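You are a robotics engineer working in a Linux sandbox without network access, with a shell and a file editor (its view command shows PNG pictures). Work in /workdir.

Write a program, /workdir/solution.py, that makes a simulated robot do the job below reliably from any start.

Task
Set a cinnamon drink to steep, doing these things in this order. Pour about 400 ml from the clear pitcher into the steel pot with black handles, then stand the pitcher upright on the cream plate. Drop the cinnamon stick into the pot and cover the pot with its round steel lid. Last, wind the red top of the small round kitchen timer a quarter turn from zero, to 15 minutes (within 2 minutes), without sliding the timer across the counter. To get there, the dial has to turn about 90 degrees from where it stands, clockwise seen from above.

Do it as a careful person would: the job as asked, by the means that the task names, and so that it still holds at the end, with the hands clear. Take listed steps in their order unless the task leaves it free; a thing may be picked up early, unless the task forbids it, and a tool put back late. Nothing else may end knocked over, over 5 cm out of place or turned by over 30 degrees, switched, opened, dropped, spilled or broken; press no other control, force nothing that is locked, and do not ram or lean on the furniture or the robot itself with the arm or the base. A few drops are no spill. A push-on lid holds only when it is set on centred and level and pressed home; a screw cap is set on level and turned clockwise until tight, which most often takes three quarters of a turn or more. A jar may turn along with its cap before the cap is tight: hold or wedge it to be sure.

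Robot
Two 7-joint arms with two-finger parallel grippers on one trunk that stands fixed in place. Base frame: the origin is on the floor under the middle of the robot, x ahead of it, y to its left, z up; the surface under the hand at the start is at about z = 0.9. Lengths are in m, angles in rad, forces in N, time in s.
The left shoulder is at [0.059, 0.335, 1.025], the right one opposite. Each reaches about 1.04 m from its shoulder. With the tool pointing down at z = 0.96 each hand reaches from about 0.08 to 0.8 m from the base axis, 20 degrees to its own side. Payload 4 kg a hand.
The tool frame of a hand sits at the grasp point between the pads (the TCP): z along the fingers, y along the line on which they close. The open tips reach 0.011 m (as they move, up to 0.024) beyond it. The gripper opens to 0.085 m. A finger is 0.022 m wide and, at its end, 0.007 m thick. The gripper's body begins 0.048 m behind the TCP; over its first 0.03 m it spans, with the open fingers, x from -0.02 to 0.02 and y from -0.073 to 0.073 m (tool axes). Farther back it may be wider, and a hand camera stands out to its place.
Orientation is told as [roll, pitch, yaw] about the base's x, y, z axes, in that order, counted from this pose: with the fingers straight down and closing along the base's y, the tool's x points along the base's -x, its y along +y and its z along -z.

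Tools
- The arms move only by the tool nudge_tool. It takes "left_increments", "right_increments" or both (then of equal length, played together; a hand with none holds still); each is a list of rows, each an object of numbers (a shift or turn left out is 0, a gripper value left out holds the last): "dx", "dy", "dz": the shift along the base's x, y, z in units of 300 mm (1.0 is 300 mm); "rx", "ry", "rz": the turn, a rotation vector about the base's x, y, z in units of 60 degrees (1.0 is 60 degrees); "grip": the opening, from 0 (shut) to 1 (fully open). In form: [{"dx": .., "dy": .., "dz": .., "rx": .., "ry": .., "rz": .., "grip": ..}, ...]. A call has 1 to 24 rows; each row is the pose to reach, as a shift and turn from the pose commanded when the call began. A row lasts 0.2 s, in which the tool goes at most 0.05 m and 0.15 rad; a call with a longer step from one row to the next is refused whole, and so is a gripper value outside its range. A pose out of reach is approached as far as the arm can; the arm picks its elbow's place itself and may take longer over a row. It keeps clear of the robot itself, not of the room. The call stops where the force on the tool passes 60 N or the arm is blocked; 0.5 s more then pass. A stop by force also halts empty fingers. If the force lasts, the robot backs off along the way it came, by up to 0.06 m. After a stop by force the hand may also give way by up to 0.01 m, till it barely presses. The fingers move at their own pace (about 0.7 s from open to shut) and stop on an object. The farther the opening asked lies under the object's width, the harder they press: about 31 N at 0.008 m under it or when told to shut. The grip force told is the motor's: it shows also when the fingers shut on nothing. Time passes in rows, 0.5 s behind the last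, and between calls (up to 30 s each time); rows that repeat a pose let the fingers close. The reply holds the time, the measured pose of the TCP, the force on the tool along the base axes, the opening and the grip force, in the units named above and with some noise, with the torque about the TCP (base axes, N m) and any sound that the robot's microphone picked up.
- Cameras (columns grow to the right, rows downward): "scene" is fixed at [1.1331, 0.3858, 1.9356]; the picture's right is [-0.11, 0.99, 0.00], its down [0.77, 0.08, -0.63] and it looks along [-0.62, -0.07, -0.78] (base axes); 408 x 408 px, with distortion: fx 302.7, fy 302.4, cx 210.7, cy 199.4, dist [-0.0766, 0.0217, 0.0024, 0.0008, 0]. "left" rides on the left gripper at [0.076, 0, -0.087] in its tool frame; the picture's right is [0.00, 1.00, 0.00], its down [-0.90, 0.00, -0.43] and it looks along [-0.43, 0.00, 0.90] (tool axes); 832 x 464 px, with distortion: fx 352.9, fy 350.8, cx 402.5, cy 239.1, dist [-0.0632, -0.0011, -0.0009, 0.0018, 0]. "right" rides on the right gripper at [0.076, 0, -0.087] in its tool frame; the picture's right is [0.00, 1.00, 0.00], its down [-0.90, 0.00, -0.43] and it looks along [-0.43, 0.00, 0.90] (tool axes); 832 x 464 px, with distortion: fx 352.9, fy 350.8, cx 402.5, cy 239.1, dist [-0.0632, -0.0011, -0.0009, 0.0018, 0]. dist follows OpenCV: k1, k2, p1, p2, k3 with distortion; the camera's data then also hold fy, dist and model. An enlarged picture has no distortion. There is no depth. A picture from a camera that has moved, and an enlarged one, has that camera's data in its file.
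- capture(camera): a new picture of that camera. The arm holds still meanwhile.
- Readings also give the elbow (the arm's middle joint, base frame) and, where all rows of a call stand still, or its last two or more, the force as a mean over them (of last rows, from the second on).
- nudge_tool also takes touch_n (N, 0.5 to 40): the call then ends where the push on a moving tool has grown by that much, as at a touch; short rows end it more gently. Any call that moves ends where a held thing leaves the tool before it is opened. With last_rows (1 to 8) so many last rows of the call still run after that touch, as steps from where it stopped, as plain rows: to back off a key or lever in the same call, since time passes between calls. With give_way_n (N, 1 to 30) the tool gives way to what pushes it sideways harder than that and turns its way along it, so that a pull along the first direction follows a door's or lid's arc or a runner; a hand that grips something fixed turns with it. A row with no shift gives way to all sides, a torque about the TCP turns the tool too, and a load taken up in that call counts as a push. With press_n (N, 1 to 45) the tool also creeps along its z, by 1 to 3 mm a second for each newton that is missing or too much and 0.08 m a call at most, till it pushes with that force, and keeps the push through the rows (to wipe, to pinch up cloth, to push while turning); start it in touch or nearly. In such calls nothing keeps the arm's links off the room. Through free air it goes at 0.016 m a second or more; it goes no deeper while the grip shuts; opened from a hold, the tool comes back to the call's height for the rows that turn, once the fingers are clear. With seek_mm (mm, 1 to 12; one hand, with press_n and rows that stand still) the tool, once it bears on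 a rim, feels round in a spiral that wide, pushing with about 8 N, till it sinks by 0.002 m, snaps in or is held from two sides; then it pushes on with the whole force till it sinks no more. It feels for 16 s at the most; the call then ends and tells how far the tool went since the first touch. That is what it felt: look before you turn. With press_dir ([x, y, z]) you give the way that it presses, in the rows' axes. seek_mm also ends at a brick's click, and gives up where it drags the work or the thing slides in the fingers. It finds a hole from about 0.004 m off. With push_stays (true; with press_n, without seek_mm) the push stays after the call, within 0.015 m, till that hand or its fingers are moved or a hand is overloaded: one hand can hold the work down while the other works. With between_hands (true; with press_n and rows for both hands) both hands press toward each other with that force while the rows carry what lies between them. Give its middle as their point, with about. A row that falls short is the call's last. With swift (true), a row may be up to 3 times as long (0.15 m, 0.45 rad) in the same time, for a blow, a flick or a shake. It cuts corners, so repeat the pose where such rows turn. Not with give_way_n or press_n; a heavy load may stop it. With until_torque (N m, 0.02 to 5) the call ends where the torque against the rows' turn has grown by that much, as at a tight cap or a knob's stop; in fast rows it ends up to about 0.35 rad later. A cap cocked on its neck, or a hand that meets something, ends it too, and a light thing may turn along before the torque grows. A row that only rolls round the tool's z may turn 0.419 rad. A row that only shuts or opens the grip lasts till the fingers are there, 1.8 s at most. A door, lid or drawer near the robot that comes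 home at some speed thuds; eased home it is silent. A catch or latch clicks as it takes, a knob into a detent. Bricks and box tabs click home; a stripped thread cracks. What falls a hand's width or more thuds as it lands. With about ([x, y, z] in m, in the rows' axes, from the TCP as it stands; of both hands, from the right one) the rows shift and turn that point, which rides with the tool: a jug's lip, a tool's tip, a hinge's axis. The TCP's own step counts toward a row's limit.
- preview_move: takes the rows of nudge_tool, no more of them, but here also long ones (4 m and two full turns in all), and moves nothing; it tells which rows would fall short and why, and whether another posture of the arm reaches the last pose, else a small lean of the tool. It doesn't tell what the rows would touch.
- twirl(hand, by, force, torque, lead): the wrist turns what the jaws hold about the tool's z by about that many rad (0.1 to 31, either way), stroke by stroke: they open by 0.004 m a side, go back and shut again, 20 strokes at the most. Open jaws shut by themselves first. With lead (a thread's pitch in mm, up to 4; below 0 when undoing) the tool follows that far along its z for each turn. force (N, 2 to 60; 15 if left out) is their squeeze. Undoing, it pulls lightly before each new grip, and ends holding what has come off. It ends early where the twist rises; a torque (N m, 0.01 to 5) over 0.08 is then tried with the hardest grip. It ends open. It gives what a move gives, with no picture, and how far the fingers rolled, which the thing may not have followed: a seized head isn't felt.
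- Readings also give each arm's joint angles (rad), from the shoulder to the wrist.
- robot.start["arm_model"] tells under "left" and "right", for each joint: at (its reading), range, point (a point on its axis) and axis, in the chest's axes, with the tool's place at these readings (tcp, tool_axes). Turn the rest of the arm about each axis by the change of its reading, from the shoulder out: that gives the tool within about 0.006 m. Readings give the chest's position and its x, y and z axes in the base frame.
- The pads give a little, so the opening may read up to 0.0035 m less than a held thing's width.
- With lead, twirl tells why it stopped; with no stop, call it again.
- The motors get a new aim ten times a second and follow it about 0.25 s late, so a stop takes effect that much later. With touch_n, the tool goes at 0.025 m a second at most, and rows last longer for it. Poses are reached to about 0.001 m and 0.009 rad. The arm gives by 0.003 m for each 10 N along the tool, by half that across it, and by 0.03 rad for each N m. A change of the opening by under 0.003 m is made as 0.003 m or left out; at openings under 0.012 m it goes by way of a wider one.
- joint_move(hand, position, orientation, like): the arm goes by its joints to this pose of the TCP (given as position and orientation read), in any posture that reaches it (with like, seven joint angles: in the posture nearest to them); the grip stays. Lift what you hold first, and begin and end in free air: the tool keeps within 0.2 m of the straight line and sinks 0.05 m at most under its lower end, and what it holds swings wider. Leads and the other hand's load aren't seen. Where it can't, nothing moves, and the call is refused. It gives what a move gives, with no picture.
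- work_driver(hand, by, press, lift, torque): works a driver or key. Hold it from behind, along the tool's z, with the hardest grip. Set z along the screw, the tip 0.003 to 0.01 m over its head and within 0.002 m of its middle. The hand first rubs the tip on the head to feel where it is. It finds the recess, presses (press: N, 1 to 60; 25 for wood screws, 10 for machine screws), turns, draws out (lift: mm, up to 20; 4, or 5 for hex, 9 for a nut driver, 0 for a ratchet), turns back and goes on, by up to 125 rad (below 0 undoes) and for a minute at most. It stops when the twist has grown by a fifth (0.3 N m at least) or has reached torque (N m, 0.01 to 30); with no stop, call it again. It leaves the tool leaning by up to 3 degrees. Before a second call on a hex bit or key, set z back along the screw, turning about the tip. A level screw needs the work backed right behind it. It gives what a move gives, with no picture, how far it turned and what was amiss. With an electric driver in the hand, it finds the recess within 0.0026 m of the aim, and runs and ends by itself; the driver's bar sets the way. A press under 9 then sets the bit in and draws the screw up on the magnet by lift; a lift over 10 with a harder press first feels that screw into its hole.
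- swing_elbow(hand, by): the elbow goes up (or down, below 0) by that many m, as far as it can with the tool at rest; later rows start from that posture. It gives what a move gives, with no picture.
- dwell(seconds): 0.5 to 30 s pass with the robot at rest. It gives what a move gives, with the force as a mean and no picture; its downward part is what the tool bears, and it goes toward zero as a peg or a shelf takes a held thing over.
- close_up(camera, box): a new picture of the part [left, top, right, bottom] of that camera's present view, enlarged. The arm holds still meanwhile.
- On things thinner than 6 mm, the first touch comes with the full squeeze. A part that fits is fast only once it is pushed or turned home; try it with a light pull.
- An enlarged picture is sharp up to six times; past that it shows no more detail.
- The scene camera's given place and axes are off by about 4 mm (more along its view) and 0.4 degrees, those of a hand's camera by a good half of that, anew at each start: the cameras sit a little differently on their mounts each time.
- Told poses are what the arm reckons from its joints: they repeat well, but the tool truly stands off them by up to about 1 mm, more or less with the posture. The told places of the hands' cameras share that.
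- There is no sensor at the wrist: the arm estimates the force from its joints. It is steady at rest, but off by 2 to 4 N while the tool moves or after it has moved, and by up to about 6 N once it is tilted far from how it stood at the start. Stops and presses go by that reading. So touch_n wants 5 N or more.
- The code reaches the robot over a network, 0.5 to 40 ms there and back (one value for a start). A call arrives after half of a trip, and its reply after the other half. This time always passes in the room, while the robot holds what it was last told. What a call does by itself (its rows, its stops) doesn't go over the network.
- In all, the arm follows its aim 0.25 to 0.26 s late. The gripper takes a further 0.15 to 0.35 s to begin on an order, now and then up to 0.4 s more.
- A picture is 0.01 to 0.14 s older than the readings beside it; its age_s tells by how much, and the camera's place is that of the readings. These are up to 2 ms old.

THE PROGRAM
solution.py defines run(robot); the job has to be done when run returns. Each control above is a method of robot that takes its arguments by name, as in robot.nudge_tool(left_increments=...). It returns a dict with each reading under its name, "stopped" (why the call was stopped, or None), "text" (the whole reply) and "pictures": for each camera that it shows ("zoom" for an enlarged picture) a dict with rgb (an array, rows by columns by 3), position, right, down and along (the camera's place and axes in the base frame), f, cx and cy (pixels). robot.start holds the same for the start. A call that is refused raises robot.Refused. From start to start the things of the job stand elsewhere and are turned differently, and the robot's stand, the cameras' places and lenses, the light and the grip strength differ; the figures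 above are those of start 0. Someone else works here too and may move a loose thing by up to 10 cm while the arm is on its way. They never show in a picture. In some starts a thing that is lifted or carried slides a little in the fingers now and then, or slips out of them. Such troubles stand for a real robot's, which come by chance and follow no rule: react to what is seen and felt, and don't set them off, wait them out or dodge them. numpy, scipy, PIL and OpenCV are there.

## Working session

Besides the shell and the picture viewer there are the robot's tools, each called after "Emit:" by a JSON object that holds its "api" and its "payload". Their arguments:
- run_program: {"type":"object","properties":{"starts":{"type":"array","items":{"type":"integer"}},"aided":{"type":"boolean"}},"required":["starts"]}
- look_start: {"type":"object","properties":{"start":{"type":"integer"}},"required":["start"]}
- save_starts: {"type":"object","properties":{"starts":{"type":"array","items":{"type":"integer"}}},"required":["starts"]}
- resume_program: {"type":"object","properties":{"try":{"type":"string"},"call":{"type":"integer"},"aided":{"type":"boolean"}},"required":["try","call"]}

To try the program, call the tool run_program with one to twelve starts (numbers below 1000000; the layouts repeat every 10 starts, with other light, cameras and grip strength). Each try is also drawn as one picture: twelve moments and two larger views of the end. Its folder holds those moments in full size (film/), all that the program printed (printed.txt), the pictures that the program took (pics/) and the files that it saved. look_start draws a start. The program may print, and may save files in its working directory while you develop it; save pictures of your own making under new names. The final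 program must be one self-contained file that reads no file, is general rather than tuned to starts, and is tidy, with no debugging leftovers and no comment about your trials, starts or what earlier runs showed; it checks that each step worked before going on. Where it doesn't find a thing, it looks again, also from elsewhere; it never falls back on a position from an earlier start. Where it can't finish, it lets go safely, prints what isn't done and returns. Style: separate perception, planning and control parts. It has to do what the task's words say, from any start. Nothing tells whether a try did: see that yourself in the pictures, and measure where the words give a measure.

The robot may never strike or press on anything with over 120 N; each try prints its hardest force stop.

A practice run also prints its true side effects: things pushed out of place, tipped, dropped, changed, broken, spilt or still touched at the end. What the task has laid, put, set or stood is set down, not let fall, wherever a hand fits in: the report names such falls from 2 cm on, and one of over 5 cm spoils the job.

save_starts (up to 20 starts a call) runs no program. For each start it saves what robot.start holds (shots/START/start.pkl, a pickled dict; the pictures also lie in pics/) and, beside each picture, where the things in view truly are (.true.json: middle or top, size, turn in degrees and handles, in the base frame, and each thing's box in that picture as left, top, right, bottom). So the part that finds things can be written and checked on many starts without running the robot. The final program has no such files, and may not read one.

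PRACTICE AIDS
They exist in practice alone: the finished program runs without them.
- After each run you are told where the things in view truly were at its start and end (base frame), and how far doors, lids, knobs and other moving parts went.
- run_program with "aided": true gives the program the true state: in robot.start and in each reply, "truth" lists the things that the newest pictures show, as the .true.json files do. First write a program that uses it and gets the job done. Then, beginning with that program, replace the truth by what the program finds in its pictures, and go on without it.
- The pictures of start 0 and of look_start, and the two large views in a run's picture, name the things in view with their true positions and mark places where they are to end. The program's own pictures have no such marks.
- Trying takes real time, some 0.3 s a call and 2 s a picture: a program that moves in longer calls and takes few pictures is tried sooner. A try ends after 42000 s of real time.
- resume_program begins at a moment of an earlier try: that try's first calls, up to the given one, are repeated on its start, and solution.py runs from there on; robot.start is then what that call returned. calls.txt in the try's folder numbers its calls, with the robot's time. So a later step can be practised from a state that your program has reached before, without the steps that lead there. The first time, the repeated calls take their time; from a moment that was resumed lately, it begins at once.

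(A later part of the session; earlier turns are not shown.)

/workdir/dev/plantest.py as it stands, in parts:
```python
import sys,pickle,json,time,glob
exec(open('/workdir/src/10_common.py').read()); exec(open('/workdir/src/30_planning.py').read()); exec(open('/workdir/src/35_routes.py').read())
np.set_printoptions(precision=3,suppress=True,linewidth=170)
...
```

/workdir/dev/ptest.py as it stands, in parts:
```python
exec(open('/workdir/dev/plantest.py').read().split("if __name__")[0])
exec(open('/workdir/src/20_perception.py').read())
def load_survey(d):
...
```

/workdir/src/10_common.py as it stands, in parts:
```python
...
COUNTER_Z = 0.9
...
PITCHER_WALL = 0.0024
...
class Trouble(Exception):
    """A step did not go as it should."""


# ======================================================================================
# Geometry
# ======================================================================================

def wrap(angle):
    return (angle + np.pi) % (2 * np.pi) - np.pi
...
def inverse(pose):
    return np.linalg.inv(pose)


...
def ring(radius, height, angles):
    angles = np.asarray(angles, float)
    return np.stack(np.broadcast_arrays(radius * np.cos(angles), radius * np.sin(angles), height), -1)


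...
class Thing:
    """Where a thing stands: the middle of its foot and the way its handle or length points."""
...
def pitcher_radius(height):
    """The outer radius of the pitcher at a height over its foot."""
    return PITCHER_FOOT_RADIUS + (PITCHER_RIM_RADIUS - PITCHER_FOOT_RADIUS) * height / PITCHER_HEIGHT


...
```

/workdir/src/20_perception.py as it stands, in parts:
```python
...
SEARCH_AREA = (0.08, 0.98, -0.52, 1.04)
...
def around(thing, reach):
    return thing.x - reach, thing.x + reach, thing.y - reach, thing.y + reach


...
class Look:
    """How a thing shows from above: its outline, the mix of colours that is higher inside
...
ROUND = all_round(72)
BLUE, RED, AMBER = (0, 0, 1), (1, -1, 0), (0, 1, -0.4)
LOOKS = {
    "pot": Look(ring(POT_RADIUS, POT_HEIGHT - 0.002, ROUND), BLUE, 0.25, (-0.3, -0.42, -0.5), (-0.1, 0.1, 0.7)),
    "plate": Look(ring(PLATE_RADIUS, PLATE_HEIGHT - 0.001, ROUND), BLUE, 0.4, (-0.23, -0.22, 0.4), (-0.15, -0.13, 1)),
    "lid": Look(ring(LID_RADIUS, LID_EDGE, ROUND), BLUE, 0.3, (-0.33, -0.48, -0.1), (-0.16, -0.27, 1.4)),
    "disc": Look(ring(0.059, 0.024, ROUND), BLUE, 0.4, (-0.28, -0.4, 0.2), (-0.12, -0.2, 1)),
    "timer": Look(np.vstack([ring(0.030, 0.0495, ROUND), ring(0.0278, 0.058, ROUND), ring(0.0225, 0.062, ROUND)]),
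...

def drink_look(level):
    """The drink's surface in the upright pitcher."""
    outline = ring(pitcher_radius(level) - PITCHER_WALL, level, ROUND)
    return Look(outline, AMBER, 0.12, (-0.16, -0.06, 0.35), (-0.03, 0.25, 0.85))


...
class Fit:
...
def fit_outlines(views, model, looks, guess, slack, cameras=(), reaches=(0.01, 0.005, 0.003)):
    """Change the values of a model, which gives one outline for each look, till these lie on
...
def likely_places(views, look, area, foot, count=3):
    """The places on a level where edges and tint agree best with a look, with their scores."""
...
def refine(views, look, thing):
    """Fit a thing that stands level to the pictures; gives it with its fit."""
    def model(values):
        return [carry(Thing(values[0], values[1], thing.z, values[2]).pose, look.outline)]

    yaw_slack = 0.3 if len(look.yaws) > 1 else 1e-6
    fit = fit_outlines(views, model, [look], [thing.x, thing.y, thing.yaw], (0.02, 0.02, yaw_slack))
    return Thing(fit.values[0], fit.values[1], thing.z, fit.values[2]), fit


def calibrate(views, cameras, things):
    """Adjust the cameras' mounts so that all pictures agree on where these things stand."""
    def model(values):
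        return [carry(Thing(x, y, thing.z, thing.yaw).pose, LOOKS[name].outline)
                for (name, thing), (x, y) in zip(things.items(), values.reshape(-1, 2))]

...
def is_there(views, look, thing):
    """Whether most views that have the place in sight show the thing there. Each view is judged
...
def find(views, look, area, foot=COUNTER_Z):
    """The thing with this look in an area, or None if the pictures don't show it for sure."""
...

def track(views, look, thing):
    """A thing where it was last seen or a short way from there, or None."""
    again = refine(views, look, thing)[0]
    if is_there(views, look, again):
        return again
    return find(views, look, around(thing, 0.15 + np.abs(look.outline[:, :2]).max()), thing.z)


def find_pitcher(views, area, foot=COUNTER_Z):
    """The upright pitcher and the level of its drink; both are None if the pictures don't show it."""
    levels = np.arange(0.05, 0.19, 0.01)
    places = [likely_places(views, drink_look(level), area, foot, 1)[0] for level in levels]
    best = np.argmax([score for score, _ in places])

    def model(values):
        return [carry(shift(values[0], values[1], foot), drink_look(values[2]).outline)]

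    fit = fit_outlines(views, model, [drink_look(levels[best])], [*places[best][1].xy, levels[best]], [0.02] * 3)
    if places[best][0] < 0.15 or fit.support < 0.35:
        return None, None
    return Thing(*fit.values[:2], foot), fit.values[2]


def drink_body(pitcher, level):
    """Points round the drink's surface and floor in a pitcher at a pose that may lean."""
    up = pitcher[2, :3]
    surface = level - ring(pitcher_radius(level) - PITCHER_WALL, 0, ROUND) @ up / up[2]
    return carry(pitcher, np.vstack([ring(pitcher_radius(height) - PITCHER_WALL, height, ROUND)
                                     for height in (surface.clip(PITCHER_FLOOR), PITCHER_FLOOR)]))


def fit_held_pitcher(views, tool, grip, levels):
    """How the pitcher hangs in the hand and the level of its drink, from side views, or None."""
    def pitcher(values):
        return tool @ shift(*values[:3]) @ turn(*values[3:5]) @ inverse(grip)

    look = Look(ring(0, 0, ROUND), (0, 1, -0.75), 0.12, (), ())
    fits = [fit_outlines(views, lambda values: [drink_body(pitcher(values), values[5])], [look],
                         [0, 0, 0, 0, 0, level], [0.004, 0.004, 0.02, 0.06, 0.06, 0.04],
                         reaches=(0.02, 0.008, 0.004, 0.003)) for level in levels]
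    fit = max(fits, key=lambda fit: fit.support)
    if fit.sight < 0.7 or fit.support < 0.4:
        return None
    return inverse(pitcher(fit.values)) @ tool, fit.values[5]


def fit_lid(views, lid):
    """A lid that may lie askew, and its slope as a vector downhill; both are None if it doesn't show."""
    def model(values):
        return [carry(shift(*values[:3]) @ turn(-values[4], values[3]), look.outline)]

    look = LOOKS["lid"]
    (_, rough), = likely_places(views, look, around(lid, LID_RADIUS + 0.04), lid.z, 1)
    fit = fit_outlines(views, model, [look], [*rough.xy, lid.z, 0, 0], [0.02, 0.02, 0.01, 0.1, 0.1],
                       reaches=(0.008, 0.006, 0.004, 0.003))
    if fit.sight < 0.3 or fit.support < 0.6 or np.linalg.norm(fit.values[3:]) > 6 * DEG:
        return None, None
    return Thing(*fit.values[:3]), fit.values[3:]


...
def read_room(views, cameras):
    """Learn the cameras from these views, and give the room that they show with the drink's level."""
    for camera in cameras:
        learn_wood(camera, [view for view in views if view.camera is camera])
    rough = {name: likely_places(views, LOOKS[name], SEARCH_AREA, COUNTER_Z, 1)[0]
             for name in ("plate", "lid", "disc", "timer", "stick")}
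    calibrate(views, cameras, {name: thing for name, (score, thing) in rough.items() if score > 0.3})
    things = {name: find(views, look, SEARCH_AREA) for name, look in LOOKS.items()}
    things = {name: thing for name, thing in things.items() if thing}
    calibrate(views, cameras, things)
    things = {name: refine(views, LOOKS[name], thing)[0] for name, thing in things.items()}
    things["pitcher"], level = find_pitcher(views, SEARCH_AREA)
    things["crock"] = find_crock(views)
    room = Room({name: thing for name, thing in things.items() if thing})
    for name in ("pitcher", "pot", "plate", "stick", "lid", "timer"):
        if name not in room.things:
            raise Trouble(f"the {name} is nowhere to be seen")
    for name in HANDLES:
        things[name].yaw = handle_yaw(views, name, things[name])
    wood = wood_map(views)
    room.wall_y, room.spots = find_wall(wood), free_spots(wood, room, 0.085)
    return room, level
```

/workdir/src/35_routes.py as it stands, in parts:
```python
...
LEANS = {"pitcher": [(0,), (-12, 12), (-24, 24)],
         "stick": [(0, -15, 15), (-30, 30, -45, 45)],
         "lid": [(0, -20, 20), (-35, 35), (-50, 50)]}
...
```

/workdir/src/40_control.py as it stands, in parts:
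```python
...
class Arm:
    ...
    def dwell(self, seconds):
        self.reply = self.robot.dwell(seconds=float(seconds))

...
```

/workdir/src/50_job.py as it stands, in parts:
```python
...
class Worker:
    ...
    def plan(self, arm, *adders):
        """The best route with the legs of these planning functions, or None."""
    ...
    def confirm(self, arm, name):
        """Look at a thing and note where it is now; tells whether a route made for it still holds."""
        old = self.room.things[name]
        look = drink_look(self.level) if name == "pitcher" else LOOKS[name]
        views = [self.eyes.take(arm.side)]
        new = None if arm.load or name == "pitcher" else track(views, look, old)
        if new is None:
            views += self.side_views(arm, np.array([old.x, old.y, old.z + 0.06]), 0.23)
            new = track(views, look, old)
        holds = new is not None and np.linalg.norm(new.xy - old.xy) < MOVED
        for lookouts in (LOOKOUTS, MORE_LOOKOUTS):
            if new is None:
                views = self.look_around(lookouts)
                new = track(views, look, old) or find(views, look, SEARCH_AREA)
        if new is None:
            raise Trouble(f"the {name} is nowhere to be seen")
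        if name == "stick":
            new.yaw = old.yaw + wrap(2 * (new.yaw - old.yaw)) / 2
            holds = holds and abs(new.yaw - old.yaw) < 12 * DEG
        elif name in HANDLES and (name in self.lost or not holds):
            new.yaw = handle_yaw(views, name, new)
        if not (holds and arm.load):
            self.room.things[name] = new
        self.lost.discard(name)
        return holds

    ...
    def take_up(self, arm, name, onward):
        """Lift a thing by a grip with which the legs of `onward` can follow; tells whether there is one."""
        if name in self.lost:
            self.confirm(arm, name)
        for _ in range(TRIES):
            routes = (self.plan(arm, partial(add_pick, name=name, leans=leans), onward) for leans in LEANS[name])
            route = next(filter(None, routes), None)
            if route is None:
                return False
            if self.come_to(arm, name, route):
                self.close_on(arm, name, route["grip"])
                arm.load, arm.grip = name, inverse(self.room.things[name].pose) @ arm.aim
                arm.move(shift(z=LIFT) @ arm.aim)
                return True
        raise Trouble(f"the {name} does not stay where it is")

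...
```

View /tmp/a.png

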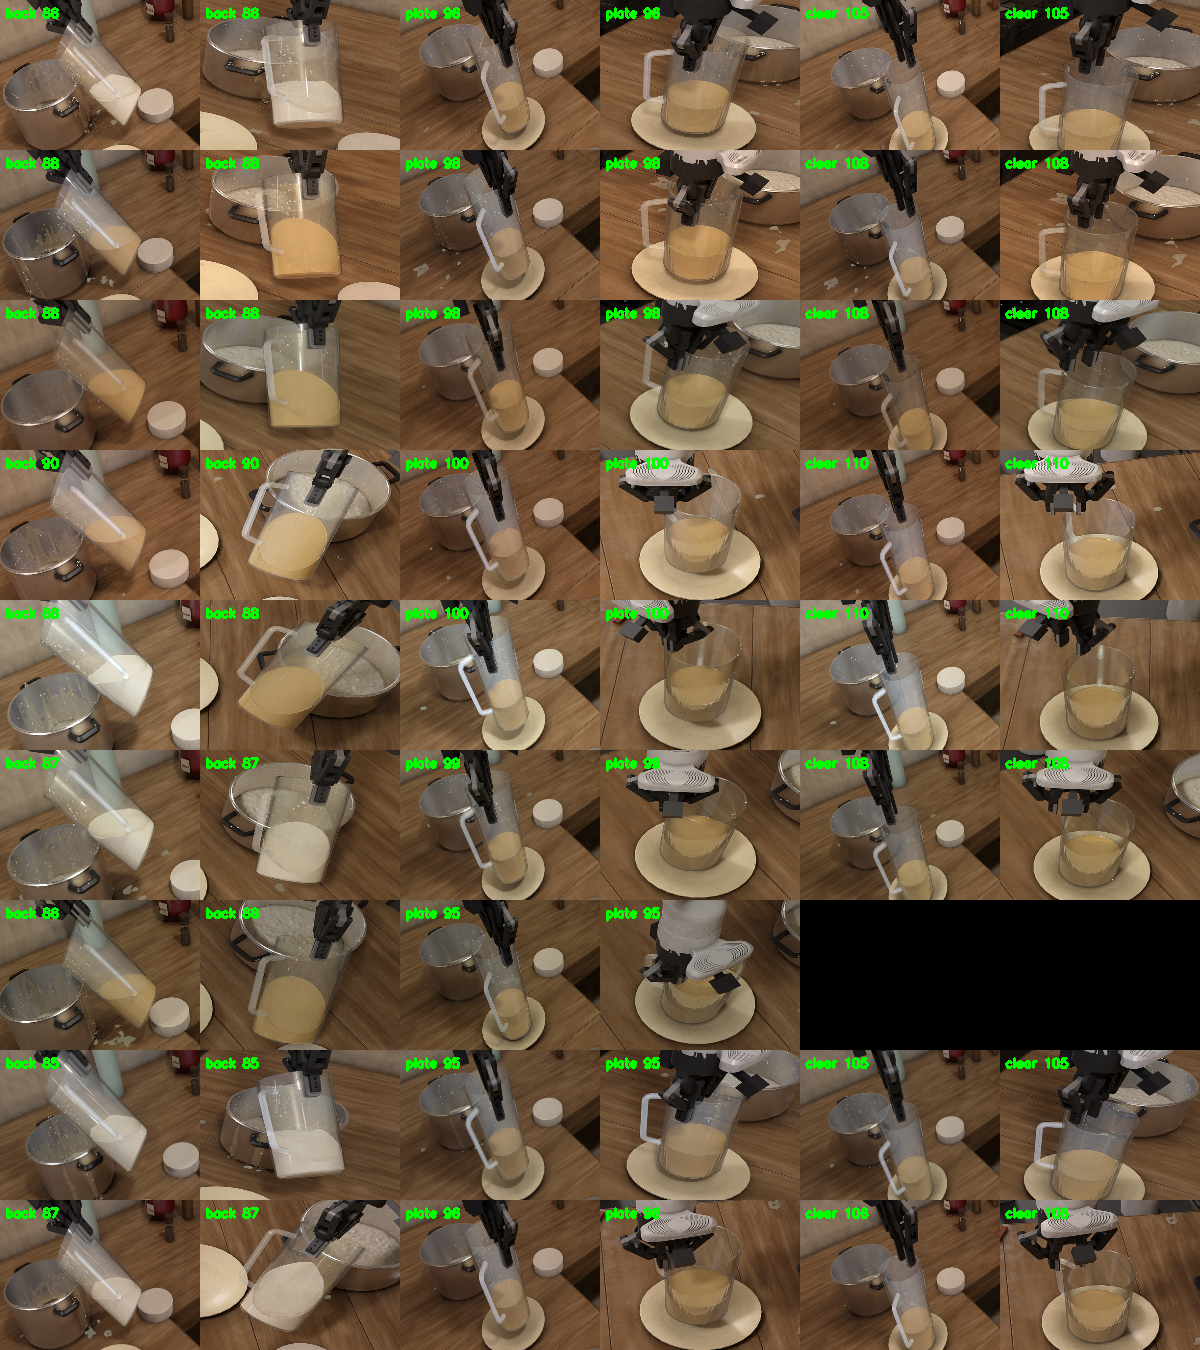

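```bash
cd /workdir
python3 - <<'E'
def sub(f,a,b):
    s=open(f).read(); assert s.count(a)==1,(f,a,s.count(a)); open(f,'w').write(s.replace(a,b))
p='src/20_perception.py'
sub(p,'BLUE, RED, AMBER = (0, 0, 1), (1, -1, 0), (0, 1, -0.4)','BLUE, GREEN, RED, AMBER = (0, 0, 1), (0, 1, 0), (1, -1, 0), (0, 1, -0.4)')
sub(p,'''def drink_look(level):
    """The drink's surface in the upright pitcher."""
    outline = ring(pitcher_radius(level) - PITCHER_WALL, level, ROUND)
    return Look(outline, AMBER, 0.12, (-0.16, -0.06, 0.35), (-0.03, 0.25, 0.85))
''','''def drink_surface(level):
    return ring(pitcher_radius(level) - PITCHER_WALL, level, ROUND)


def drink_looks(level):
    """The drink's surface in the upright pitcher, which shows amber or cream-white."""
    return [Look(drink_surface(level), AMBER, 0.12, (-0.16, -0.06, 0.35), (-0.03, 0.25, 0.85)),
            Look(drink_surface(level), GREEN, 0.25, (-0.3, -0.38, 0.45), (-0.17, -0.2, 1))]
''')
s=open(p).read()
a=s.index('    levels = np.arange(0.05, 0.19, 0.01)'); b=s.index('def drink_body')
s=s[:a]+'''    def model(values):
        return [drink_surface(values[2]) + (values[0], values[1], foot)]

    guesses = [(*likely_places(views, look, area, foot, 1)[0], look, level)
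               for level in np.arange(0.05, 0.19, 0.01) for look in drink_looks(level)]
    score, place, look, level = max(guesses, key=lambda guess: guess[0])
    fit = fit_outlines(views, model, [look], [*place.xy, level], [0.02] * 3)
    if score < 0.15 or fit.support < 0.35:
        return None, None
    return Thing(*fit.values[:2], foot), fit.values[2]


'''+s[b:]
s=s.replace('def find_pitcher(views, area, foot=COUNTER_Z):','def find_pitcher(views):').replace('values[1], foot)]\n\n    guesses = [(*likely_places(views, look, area, foot, 1)','values[1], COUNTER_Z)]\n\n    guesses = [(*likely_places(views, look, SEARCH_AREA, COUNTER_Z, 1)').replace('return Thing(*fit.values[:2], foot), fit.values[2]','return Thing(*fit.values[:2]), fit.values[2]').replace('find_pitcher(views, SEARCH_AREA)','find_pitcher(views)')
a=s.index('    look = Look(ring(0, 0, ROUND), (0, 1, -0.75)'); b=s.index('def fit_lid')
s=s[:a]+'''    for mix, step in (((0, 1, -0.75), 0.12), (BLUE, 0.3)):
        look = Look(ring(0, 0, ROUND), mix, step, (), ())
        fits = [fit_outlines(views, lambda values: [drink_body(pitcher(values), values[5])], [look],
                             [0, 0, 0, 0, 0, level], [0.004, 0.004, 0.02, 0.06, 0.06, 0.04],
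                             reaches=(0.02, 0.008, 0.004, 0.003)) for level in levels]
        fit = max(fits, key=lambda fit: fit.support)
        if fit.sight > 0.7 and fit.support > 0.4:
            return inverse(pitcher(fit.values)) @ tool, fit.values[5]
    return None


'''+s[b:]
open(p,'w').write(s)
p='src/50_job.py'
sub(p,'''        look = drink_look(self.level) if name == "pitcher" else LOOKS[name]
''','''        looks = drink_looks(self.level) if name == "pitcher" else [LOOKS[name]]
''')
sub(p,'else track(views, look, old)\n','else track(views, looks, old)\n')
sub(p,'            new = track(views, look, old)\n','            new = track(views, looks, old)\n')
sub(p,'track(views, look, old) or find(views, look, SEARCH_AREA)','track(views, looks, old) or first(find(views, look, SEARCH_AREA) for look in looks)')
sub(p,'''            routes = (self.plan(arm, partial(add_pick, name=name, leans=leans), onward) for leans in LEANS[name])
            route = next(filter(None, routes), None)
''','''            route = first(self.plan(arm, partial(add_pick, name=name, leans=leans), onward) for leans in LEANS[name])
''')
p='src/20_perception.py'
s=open(p).read()
a=s.index('def track('); b=s.index('def find_pitcher')
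s=s[:a]+'''def track(views, looks, thing):
    """A thing with one of these looks where it was last seen or a short way from there, or None."""
    for look in looks:
        again = refine(views, look, thing)[0]
        if is_there(views, look, again):
            return again
    near = around(thing, 0.15 + np.abs(looks[0].outline[:, :2]).max())
    return first(find(views, look, near, thing.z) for look in looks)


'''+s[b:]
open(p,'w').write(s)
sub('src/10_common.py','''    """A step did not go as it should."""

''','''    """A step did not go as it should."""


def first(results):
    """The first of some results that is not None, or else None."""
    return next(filter(None, results), None)

''')
E
grep -n "\bfirst\b" src/*.py | cut -c1-140; cat > solution.py <<'E'
def run(robot):
    print(robot.start['text'])
    robot.capture(camera='right'); robot.capture(camera='scene'); robot.capture(camera='left')
E
```

```text
src/10_common.py:47:def first(results):
src/10_common.py:48:    """The first of some results that is not None, or else None."""
src/20_perception.py:179:    first = cv2.convexHull(pixels.astype(np.float32), returnPoints=False)[:, 0]
src/20_perception.py:180:    second = np.roll(first, -1)
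src/20_perception.py:181:    sides = pixels[second] - pixels[first]
src/20_perception.py:187:    weights[np.arange(count), first[side]] += rest
src/20_perception.py:368:    return first(find(views, look, near, thing.z) for look in looks)
src/30_planning.py:240:        choice, load, count, first = self.choice, self.load, len(self), 0
src/30_planning.py:241:        while first < count:
src/30_planning.py:243:            self.select(slice(first, first + size))
src/30_planning.py:247:            first, size = first + size, 2 * size
src/35_routes.py:218:        search.note(gate=facing @ shift(*search["entry"].T) @ inverse(facing) @ pose(first, WAIT_RISE))
src/35_routes.py:222:        search.go(pose(first, WAIT_RISE), comfort=0.025)
src/35_routes.py:223:        for tilt in np.linspace(first, last, 4)[1:]:
src/35_routes.py:228:    first, last = tilts[-1], tilts.max() + 2 * DEG
src/35_routes.py:231:    search.rule_out(pose(first, WAIT_RISE), ("pot",))
src/35_routes.py:234:    search.charge(0.2 * np.abs(search.chain.to_polar(pose(first))[:, 3]))
src/40_control.py:110:        """Go through poses in short rows, unless something bears first; tells whether it did."""
src/40_control.py:163:        self.first = [self._view(name, robot.start["pictures"][name]) for name in arms]
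src/50_job.py:101:                new = track(views, looks, old) or first(find(views, look, SEARCH_AREA) for look in looks)
src/50_job.py:137:            route = first(self.plan(arm, partial(add_pick, name=name, leans=leans), onward) for leans in LEANS[name])
src/50_job.py:148:        """Get a thing into the left hand; what is out of its reach, the right hand first lays nearer."""
src/50_job.py:205:        views, self.eyes.first = self.eyes.first, []
```

Emit:
{"api": "resume_program", "payload": {"try": "021_start28", "call": 36, "aided": true}}

```text
start 28: the program ran to its end; ended at 84 s after 3 calls; force stops 1, the hardest at 60 N; side effects: none; picture: runs/025_start28/film.png
truly, at the start (base frame, m): plastic pitcher middle [0.319, 0.21, 1.0], turned -81.0 degrees; steel pot middle [0.601, 0.777, 0.954], turned 139.0 degrees; plastic plate middle [0.538, 0.271, 0.909], turned -179.0 degrees; cinnamon stick middle [0.566, 0.053, 0.905], turned -128.0 degrees; steel pot lid middle [0.548, -0.245, 0.919], turned 15.0 degrees; dial middle [0.361, -0.206, 0.948], turned to 0.0 degrees (shut 0.0, open 355.0); kitchen timer middle [0.361, -0.206, 0.917], turned 170.0 degrees
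truly, at the end (base frame, m): plastic pitcher middle [0.312, 0.209, 1.0], turned -82.0 degrees; steel pot middle [0.601, 0.777, 0.954], turned 139.0 degrees; plastic plate middle [0.538, 0.271, 0.909], turned -179.0 degrees; cinnamon stick middle [0.566, 0.053, 0.905], turned -128.0 degrees; steel pot lid middle [0.548, -0.245, 0.919], turned 15.0 degrees; dial middle [0.361, -0.206, 0.948], turned to 0.0 degrees (shut 0.0, open 355.0); kitchen timer middle [0.361, -0.206, 0.917], turned 170.0 degrees
truly, parts that move: dial turns from 0 (shut) to 355 (open) degrees: 0 at the start, 0 to 0 on the way, 0 at the end
clock: 84.2
left_position: [0.2726, 0.1722, 1.1223]
left_orientation: [-0.002, 0.222, 1.922]
left_contact_force: [-1.8, -1.2, -0.8]
left_ft_torque: [0.17, 0.09, 0.16]
left_opening: 0.0148
left_grip_force: 1.1
left_joint angles: [0.141, -0.251, -0.218, 1.84, -0.223, 1.403, 0.887]
left_elbow: [-0.044, 0.3501, 1.432]
right_position: [0.4329, -0.3658, 1.2801]
right_orientation: [-0.005, 1.08, -2.328]
right_contact_force: [-3.0, 0.4, 2.0]
right_ft_torque: [-0.6, 0.02, -0.13]
right_opening: 0.0853
right_grip_force: 0.1
right_joint angles: [1.18, -0.803, 0.97, 1.689, -0.019, 1.052, 0.759]
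right_elbow: [-0.0459, -0.6098, 1.3211]
left joints allow a turn about the tool's z of: [2.443, -4.887]
chest position: [0.0001, -0.0001, 1.0247]
chest axes: [[1.0, 0.0, 0.0001], [0.0, 1.0, 0.0], [-0.0001, 0.0, 1.0]]
stops so far: 1, the hardest at 60 N
stopped in row 2 (left hand): the force on the tool passed its limit at 60 N (the readings are from after the stop); the commanded pose is now the measured one
```

```bash
cd /workdir; sed -i 's/\bfirst(/first_of(/g' src/10_common.py src/20_perception.py src/50_job.py; sed -i 's/first_of(self.plan/first_of(self.plan/' src/50_job.py; grep -n "first_of" src/*.py | cut -c1-150; cat > solution.py <<'E'
def run(robot):
    def show(r): print(r['clock'],r['left_position'],r['left_orientation'],r['left_contact_force'],r['left_ft_torque'],r['left_opening'],r['left_grip_force'],r['stopped'],[(t['centre'],t['tilt']) for t in r.get('truth',[]) if t['name']=='plastic pitcher'])
    show(robot.start)
    show(robot.capture(camera='scene')); robot.close_up(camera='scene',box=[140,130,250,240]); robot.capture(camera='right'); robot.capture(camera='left')
    show(robot.dwell(seconds=1.5))
    for k in range(3):
        show(robot.nudge_tool(left_increments=[dict(dz=0.01*(i+1)) for i in range(4)])); show(robot.capture(camera='scene'))
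E
```

```text
src/10_common.py:47:def first_of(results):
src/20_perception.py:368:    return first_of(find(views, look, near, thing.z) for look in looks)
src/50_job.py:101:                new = track(views, looks, old) or first_of(find(views, look, SEARCH_AREA) for look in looks)
src/50_job.py:137:            route = first_of(self.plan(arm, partial(add_pick, name=name, leans=leans), onward) for leans in LEANS[name])
```

Emit:
{"api": "resume_program", "payload": {"try": "021_start28", "call": 35, "aided": true}}

```text
start 28: the program crashed; ended at 83 s after 1 calls; force stops 0; side effects: pitcher is still touched; picture: runs/026_start28/film.png
truly, at the start (base frame, m): plastic pitcher middle [0.319, 0.21, 1.0], turned -81.0 degrees; steel pot middle [0.601, 0.777, 0.954], turned 139.0 degrees; plastic plate middle [0.538, 0.271, 0.909], turned -179.0 degrees; cinnamon stick middle [0.566, 0.053, 0.905], turned -128.0 degrees; steel pot lid middle [0.548, -0.245, 0.919], turned 15.0 degrees; dial middle [0.361, -0.206, 0.948], turned to 0.0 degrees (shut 0.0, open 355.0); kitchen timer middle [0.361, -0.206, 0.917], turned 170.0 degrees
truly, at the end (base frame, m): plastic pitcher middle [0.312, 0.209, 1.037], turned -80.0 degrees; steel pot middle [0.601, 0.777, 0.954], turned 139.0 degrees; plastic plate middle [0.538, 0.271, 0.909], turned -179.0 degrees; cinnamon stick middle [0.566, 0.053, 0.905], turned -128.0 degrees; steel pot lid middle [0.548, -0.245, 0.919], turned 15.0 degrees; dial middle [0.361, -0.206, 0.948], turned to 0.0 degrees (shut 0.0, open 355.0); kitchen timer middle [0.361, -0.206, 0.917], turned 170.0 degrees
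truly, parts that move: dial turns from 0 (shut) to 355 (open) degrees: 0 at the start, 0 to 0 on the way, 0 at the end
83.0 [0.271, 0.1743, 1.1128] [0.014, 0.208, 1.923] [0.6, -0.6, -11.1] [0.03, 0.7, 0.0] 0.0049 25.5 None [([0.312, 0.209, 1.037], 2)]
Traceback (most recent call last):
  File "solution.py", line 4, in run
    show(robot.capture(camera='scene')); robot.close_up(camera='scene',box=[140,130,250,240]); robot.capture(camera='right'); robot.capture(camera='left')
    ~~~~^^^^^^^^^^^^^^^^^^^^^^^^^^^^^^^
  File "solution.py", line 2, in show
    def show(r): print(r['clock'],r['left_position'],r['left_orientation'],r['left_contact_force'],r['left_ft_torque'],r['left_opening'],r['left_grip_force'],r['stopped'],[(t['centre'],t['tilt']) for t in r.get('truth',[]) if t['name']=='plastic pitcher'])
                       ~^^^^^^^^^
KeyError: 'clock'
```

```bash
cd /workdir; cat > solution.py <<'E'
def run(robot):
    def show(r): print(r.get('clock'),r.get('left_position'),r.get('left_orientation'),r.get('left_contact_force'),r.get('left_ft_torque'),r.get('left_opening'),r.get('left_grip_force'),r['stopped'],[(t['centre'],t['tilt']) for t in r.get('truth',[]) if t['name']=='plastic pitcher'])
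    show(robot.start)
    show(robot.capture(camera='scene'))
    show(robot.dwell(seconds=1.5))
    for k in range(3):
        show(robot.nudge_tool(left_increments=[dict(dz=0.01*(i+1)) for i in range(4)])); show(robot.capture(camera='scene'))
E
```

```text
(no output)
```

Emit:
{"api": "resume_program", "payload": {"try": "021_start28", "call": 35, "aided": true}}

```text
start 28: the program ran to its end; ended at 89 s after 8 calls; force stops 0; side effects: pitcher is still touched; picture: runs/027_start28/film.png
truly, at the start (base frame, m): plastic pitcher middle [0.319, 0.21, 1.0], turned -81.0 degrees; steel pot middle [0.601, 0.777, 0.954], turned 139.0 degrees; plastic plate middle [0.538, 0.271, 0.909], turned -179.0 degrees; cinnamon stick middle [0.566, 0.053, 0.905], turned -128.0 degrees; steel pot lid middle [0.548, -0.245, 0.919], turned 15.0 degrees; dial middle [0.361, -0.206, 0.948], turned to 0.0 degrees (shut 0.0, open 355.0); kitchen timer middle [0.361, -0.206, 0.917], turned 170.0 degrees
truly, at the end (base frame, m): plastic pitcher middle [0.295, 0.203, 1.023], turned -85.0 degrees; steel pot middle [0.601, 0.777, 0.954], turned 139.0 degrees; plastic plate middle [0.538, 0.271, 0.909], turned -179.0 degrees; cinnamon stick middle [0.566, 0.053, 0.905], turned -128.0 degrees; steel pot lid middle [0.548, -0.245, 0.919], turned 15.0 degrees; dial middle [0.361, -0.206, 0.948], turned to 0.0 degrees (shut 0.0, open 355.0); kitchen timer middle [0.361, -0.206, 0.917], turned 170.0 degrees
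truly, parts that move: dial turns from 0 (shut) to 355 (open) degrees: 0 at the start, 0 to 0 on the way, 0 at the end
83.0 [0.271, 0.1743, 1.1128] [0.014, 0.208, 1.923] [0.6, -0.6, -11.1] [0.03, 0.7, 0.0] 0.0049 25.5 None [([0.312, 0.209, 1.037], 2)]
None None None None None None None None [([0.312, 0.209, 1.037], 2)]
85.1 [0.2714, 0.1744, 1.1128] [0.003, 0.21, 1.922] [0.8, -1.1, -10.7] [-0.02, 0.69, 0.04] 0.0049 25.0 None [([0.313, 0.209, 1.038], 2)]
86.4 [0.2724, 0.1739, 1.1222] [0.007, 0.213, 1.925] [1.0, -0.1, -5.5] [0.07, 0.39, 0.06] 0.0032 22.9 None [([0.312, 0.207, 1.003], 5)]
None None None None None None None None [([0.312, 0.207, 1.003], 5)]
87.8 [0.2715, 0.1736, 1.1338] [0.007, 0.209, 1.925] [1.3, -0.6, -11.5] [0.08, 0.59, 0.04] 0.0043 24.6 None [([0.295, 0.202, 1.008], 14)]
None None None None None None None None [([0.295, 0.202, 1.008], 14)]
89.2 [0.2712, 0.1739, 1.1489] [0.002, 0.209, 1.924] [0.9, -0.2, -10.8] [0.17, 0.51, -0.04] 0.0043 24.4 None [([0.295, 0.203, 1.023], 14)]
None None None None None None None None [([0.295, 0.203, 1.023], 14)]
```

```bash
cd /workdir
grep -h -B3 -A2 "held thing left" runs/01[789]_*/log.txt runs/021_*/log.txt | grep -v "^Trouble\|^the left" | cut -c1-170; grep -h gauge runs/01[789]_*/log.txt runs/021_*/log.txt | cut -c15-200
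```

```text
 747.4- 747.4 confirm right lid True (0.6244 0.0561 0.900 y-0) views63 true ([0.624, 0.057, 0.919], 66.0, 0, [0.9, 0.939])
 747.4- 750.3 feel  touched False z-end -0.0001 F [-0.8  1.3  0.3] op 0.0505
 740.8- 752.2 close_on right lid True op 0.0277 gf 25.2 lean 20 ar 40 cost 1.21
   !! nudge_tool stopped in row 6 (right hand): the held thing left the tool; the commanded pose is now the measured one []
 753.8- 757.2 recover  
 761.9- 761.9 confirm left lid True (0.6236 0.0559 0.900 y0) views64 true ([0.624, 0.055, 0.919], 67.0, 0, [0.9, 0.939])
--
 143.6- 143.6 confirm left lid True (0.5743 -0.2113 0.900 y-0) views42 true ([0.576, -0.211, 0.919], 163.0, 0, [0.9, 0.939])
 143.6- 146.6 feel  touched False z-end -0.0010 F [ 0.5  1.2 -0.7] op 0.05
 139.6- 147.9 close_on left lid True op 0.0276 gf 27.0 lean 20 ar 300 cost 1.66
   !! nudge_tool stopped in row 6 (left hand): the held thing left the tool; the commanded pose is now the measured one []
 149.7- 153.4 recover  
 153.4- 153.4 confirm left lid True (0.5725 -0.2114 0.900 y-0) views43 true ([0.574, -0.212, 0.919], 165.0, 0, [0.9, 0.939])
--
 103.3- 103.3 confirm left stick True (0.6024 0.2313 0.900 y17) views32 true ([0.603, 0.231, 0.905], -163.0, 0, [0.9, 0.91])
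 103.3- 106.4 feel  touched False z-end -0.0002 F [ 0.9 -0.7  0.1] op 0.04
  96.3- 108.2 close_on left stick True op 0.0151 gf 10.4 lean 15 ar 0 cost 2.07
   !! nudge_tool stopped in row 17 (left hand): the held thing left the tool; the commanded pose is now the measured one ['heard: thud']
 114.0- 116.1 recover  
 116.1- 116.1 stick_is_in  False true ([0.39, 0.526, 0.905], -122.0, 0, [0.9, 0.91])
gauge left level 0.1192 poured -3 foot [0.6206 0.2769 0.9399] up [-0.0802  0.0388  0.996 ] true ([0.626, 0.269, 1.042], 147.0, 6, [0.933, 1.15])
gauge left level 0.1156 poured 32 foot [0.471  0.3087 0.9306] up [-0.0231  0.0246  0.9994] true ([0.47, 0.328, 1.03], -93.0, 3, [0.926, 1.134])
gauge left level 0.1188 poured 4 foot [0.6251 0.3041 0.9375] up [-0.1182  0.0368  0.9923] true ([0.63, 0.297, 1.04], 150.0, 7, [0.931, 1.149])
gauge left level 0.1208 poured -10 foot [0.6003 0.1009 0.9386] up [-0.0886  0.0757  0.9932] true ([0.573, 0.11, 1.037], -11.0, 7, [0.927, 1.147])
gauge left level 0.1175 poured 17 foot [0.6339 0.3289 0.9391] up [-0.1035  0.0248  0.9943] true ([0.637, 0.316, 1.041], 131.0, 7, [0.931, 1.151])
gauge left level 0.1165 poured 23 foot [0.6817 0.0834 0.9421] up [-0.0798  0.0378  0.9961] true ([0.68, 0.069, 1.042], 110.0, 5, [0.934, 1.15])
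gauge left level 0.1191 poured 3 foot [0.6709 0.3955 0.9393] up [-0.1126  0.0225  0.9934] true ([0.678, 0.392, 1.041], 166.0, 6, [0.934, 1.149])
gauge left level 0.1168 poured 24 foot [0.4372 0.1792 0.9298] up [-0.0253  0.0346  0.9991] true ([0.442, 0.198, 1.03], -111.0, 2, [0.926, 1.133])
gauge left level 0.1189 poured -0 foot [0.5943 0.1416 0.9394] up [-0.0864  0.0759  0.9934] true ([0.569, 0.157, 1.037], -31.0, 7, [0.929, 1.146])
gauge left level 0.1199 poured -1 foot [0.537  0.2704 0.9344] up [-0.0117  0.0227  0.9997] true ([0.524, 0.283, 1.034], -50.0, 1, [0.933, 1.136])
gauge left level 0.1183 poured 8 foot [0.6245 0.3038 0.9367] up [-0.113   0.0478  0.9924] true ([0.629, 0.298, 1.039], 151.0, 7, [0.93, 1.148])
gauge left level 0.1173 poured 15 foot [0.6205 0.2765 0.9411] up [-0.1037  0.0374  0.9939] true ([0.625, 0.27, 1.042], 150.0, 6, [0.934, 1.15])
gauge left level 0.1197 poured 2 foot [0.682  0.0845 0.9394] up [-0.0691  0.032   0.9971] true ([0.68, 0.069, 1.041], 110.0, 6, [0.932, 1.149])
gauge left level 0.1198 poured 2 foot [0.6699 0.3967 0.9377] up [-0.118   0.0315  0.9925] true ([0.677, 0.395, 1.04], 173.0, 7, [0.931, 1.149])
gauge left level 0.1216 poured -17 foot [0.437  0.1772 0.9291] up [-0.0199  0.0448  0.9988] true ([0.441, 0.197, 1.03], -109.0, 2, [0.926, 1.133])
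gauge left level 0.1171 poured 23 foot [0.6358 0.3311 0.9411] up [-0.1086  0.0266  0.9937] true ([0.642, 0.324, 1.043], 154.0, 6, [0.934, 1.151])
gauge left level 0.1169 poured 24 foot [0.5353 0.2681 0.9342] up [0.0075 0.0176 0.9998] true ([0.524, 0.282, 1.035], -49.0, 1, [0.933, 1.136])
gauge left level 0.1184 poured 10 foot [0.6239 0.2994 0.9393] up [-0.1144  0.0535  0.992 ] true ([0.629, 0.296, 1.04], 153.0, 7, [0.932, 1.148])
```

```bash
cd /workdir; ls; cat mk.sh; wc -l src/*.py; cat src/10_common.py
```

```text
__pycache__
dev
mk.sh
pics
runs
shots
solution.py
src
start0
#!/bin/bash
# mk.sh [dev file] [extra line]: builds solution.py
cd /workdir
if [ -z "$1" ]; then cat src/*.py > solution.py; else (cat src/*.py dev/hook.py; echo "$2"; cat dev/$1.py) > solution.py; fi
python3 -m py_compile solution.py
  161 src/10_common.py
  564 src/20_perception.py
  298 src/30_planning.py
  285 src/35_routes.py
  189 src/40_control.py
  418 src/50_job.py
 1915 total
"""Set a cinnamon drink to steep.

Pour 400 ml from the pitcher into the pot, stand the pitcher on the plate, put the
cinnamon stick into the pot, cover the pot and wind the timer to 15 minutes.

The file has four parts: perception (pictures to places), planning (places to arm
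routes), control (routes to robot calls) and the job, which ties them together.
Lengths are in m and angles in rad; a pose is a 4x4 matrix in the base frame.
"""
from dataclasses import dataclass, field
from functools import partial

import cv2
import numpy as np
from scipy.ndimage import maximum_filter1d, median_filter
from scipy.optimize import brentq, least_squares
from scipy.spatial.transform import Rotation

# ======================================================================================
# The things and the hand
# ======================================================================================

COUNTER_Z = 0.9

PITCHER_HEIGHT = 0.2
PITCHER_FLOOR = 0.004
PITCHER_FOOT_RADIUS, PITCHER_RIM_RADIUS = 0.050, 0.055
PITCHER_WALL = 0.0024
PITCHER_HANDLE_REACH = 0.085

POT_RADIUS, POT_HEIGHT = 0.1055, 0.108
PLATE_RADIUS, PLATE_HEIGHT, PLATE_FLOOR = 0.100, 0.018, 0.004
LID_RADIUS, LID_EDGE, LID_FLANGE, LID_PLAY = 0.106, 0.007, 0.005, 0.0015
KNOB_RADIUS, KNOB_HEIGHT = 0.014, 0.0345
STICK_LENGTH, STICK_WIDTH, STICK_HEIGHT = 0.080, 0.016, 0.010
TIMER_RADIUS, TIMER_BASE_HEIGHT, TIMER_HEIGHT = 0.031, 0.034, 0.062

FULL_OPENING = 0.085
FINGER_REACH = 0.024
DEG = np.pi / 180


class Trouble(Exception):
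    """A step did not go as it should."""


def first_of(results):
    """The first of some results that is not None, or else None."""
    return next(filter(None, results), None)


# ======================================================================================
# Geometry
# ======================================================================================

def wrap(angle):
    return (angle + np.pi) % (2 * np.pi) - np.pi


def turn(x=0.0, y=0.0, z=0.0):
    """Poses that only turn, by rotation vectors whose parts may be arrays."""
    vectors = np.stack(np.broadcast_arrays(x, y, z), -1).astype(float)
    poses = np.tile(np.eye(4), vectors.shape[:-1] + (1, 1))
    matrices = Rotation.from_rotvec(vectors.reshape(-1, 3)).as_matrix()
    poses[..., :3, :3] = matrices.reshape(vectors.shape[:-1] + (3, 3))
    return poses


def shift(x=0.0, y=0.0, z=0.0):
    """Poses that only shift, by amounts that may be arrays."""
    vectors = np.stack(np.broadcast_arrays(x, y, z), -1)
    poses = np.tile(np.eye(4), vectors.shape[:-1] + (1, 1))
    poses[..., :3, 3] = vectors
    return poses


def inverse(pose):
    return np.linalg.inv(pose)


def carry(pose, points):
    """Points (..., n, 3) given in the frame of a pose, in the frame outside it."""
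    return points @ np.swapaxes(pose[..., :3, :3], -1, -2) + pose[..., None, :3, 3]


def rotation_vector(matrices):
    vectors = Rotation.from_matrix(matrices[..., :3, :3].reshape(-1, 3, 3)).as_rotvec()
    return vectors.reshape(matrices.shape[:-2] + (3,))


def turn_between(a, b):
    """The rotation vector, in base axes, that takes pose a to pose b."""
    return rotation_vector(b[..., :3, :3] @ np.swapaxes(a[..., :3, :3], -1, -2))


def ring(radius, height, angles):
    angles = np.asarray(angles, float)
    return np.stack(np.broadcast_arrays(radius * np.cos(angles), radius * np.sin(angles), height), -1)


def all_round(count):
    return np.arange(count) * 2 * np.pi / count


def heading(vector):
    return np.arctan2(vector[..., 1], vector[..., 0])


DOWN = turn(x=np.pi)


@dataclass
class Thing:
    """Where a thing stands: the middle of its foot and the way its handle or length points."""
    x: float
    y: float
    z: float = COUNTER_Z
    yaw: float = 0.0

    @property
    def xy(self):
        return np.array([self.x, self.y])

    @property
    def pose(self):
        return shift(self.x, self.y, self.z) @ turn(z=self.yaw)


@dataclass
class Room:
    """What is known of the counter: the things on it, the wall beside it and places to stand things."""
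    things: dict = field(default_factory=dict)
    wall_y: float = np.inf
    spots: np.ndarray = None


def pitcher_radius(height):
    """The outer radius of the pitcher at a height over its foot."""
    return PITCHER_FOOT_RADIUS + (PITCHER_RIM_RADIUS - PITCHER_FOOT_RADIUS) * height / PITCHER_HEIGHT


def volume_under(level, tilt=0.0):
    """Millilitres under a surface that meets the pitcher's lower wall at the given level."""
    heights = PITCHER_FLOOR + (np.arange(200) + 0.5) / 200 * (level - PITCHER_FLOOR)
    radii = pitcher_radius(heights) - PITCHER_WALL
    edge = pitcher_radius(level) - PITCHER_WALL - (level - heights) / np.tan(max(tilt, 1e-6))
    cut = np.clip(edge / radii, -1, 1)
    areas = radii ** 2 * (np.arccos(cut) - cut * np.sqrt(1 - cut ** 2))
    return 1e6 * areas.mean() * (level - PITCHER_FLOOR)


def level_of(volume):
    """The level at which so many millilitres stand in the upright pitcher."""
    return brentq(lambda level: volume_under(level) - max(volume, 5), PITCHER_FLOOR + 1e-4, 0.3)


def tilt_that_keeps(volume):
    """The tilt at which the pitcher holds just this many millilitres."""
    return brentq(lambda tilt: volume_under(PITCHER_HEIGHT, tilt) - max(volume, 5), 1e-3, 88.5 * DEG)
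```

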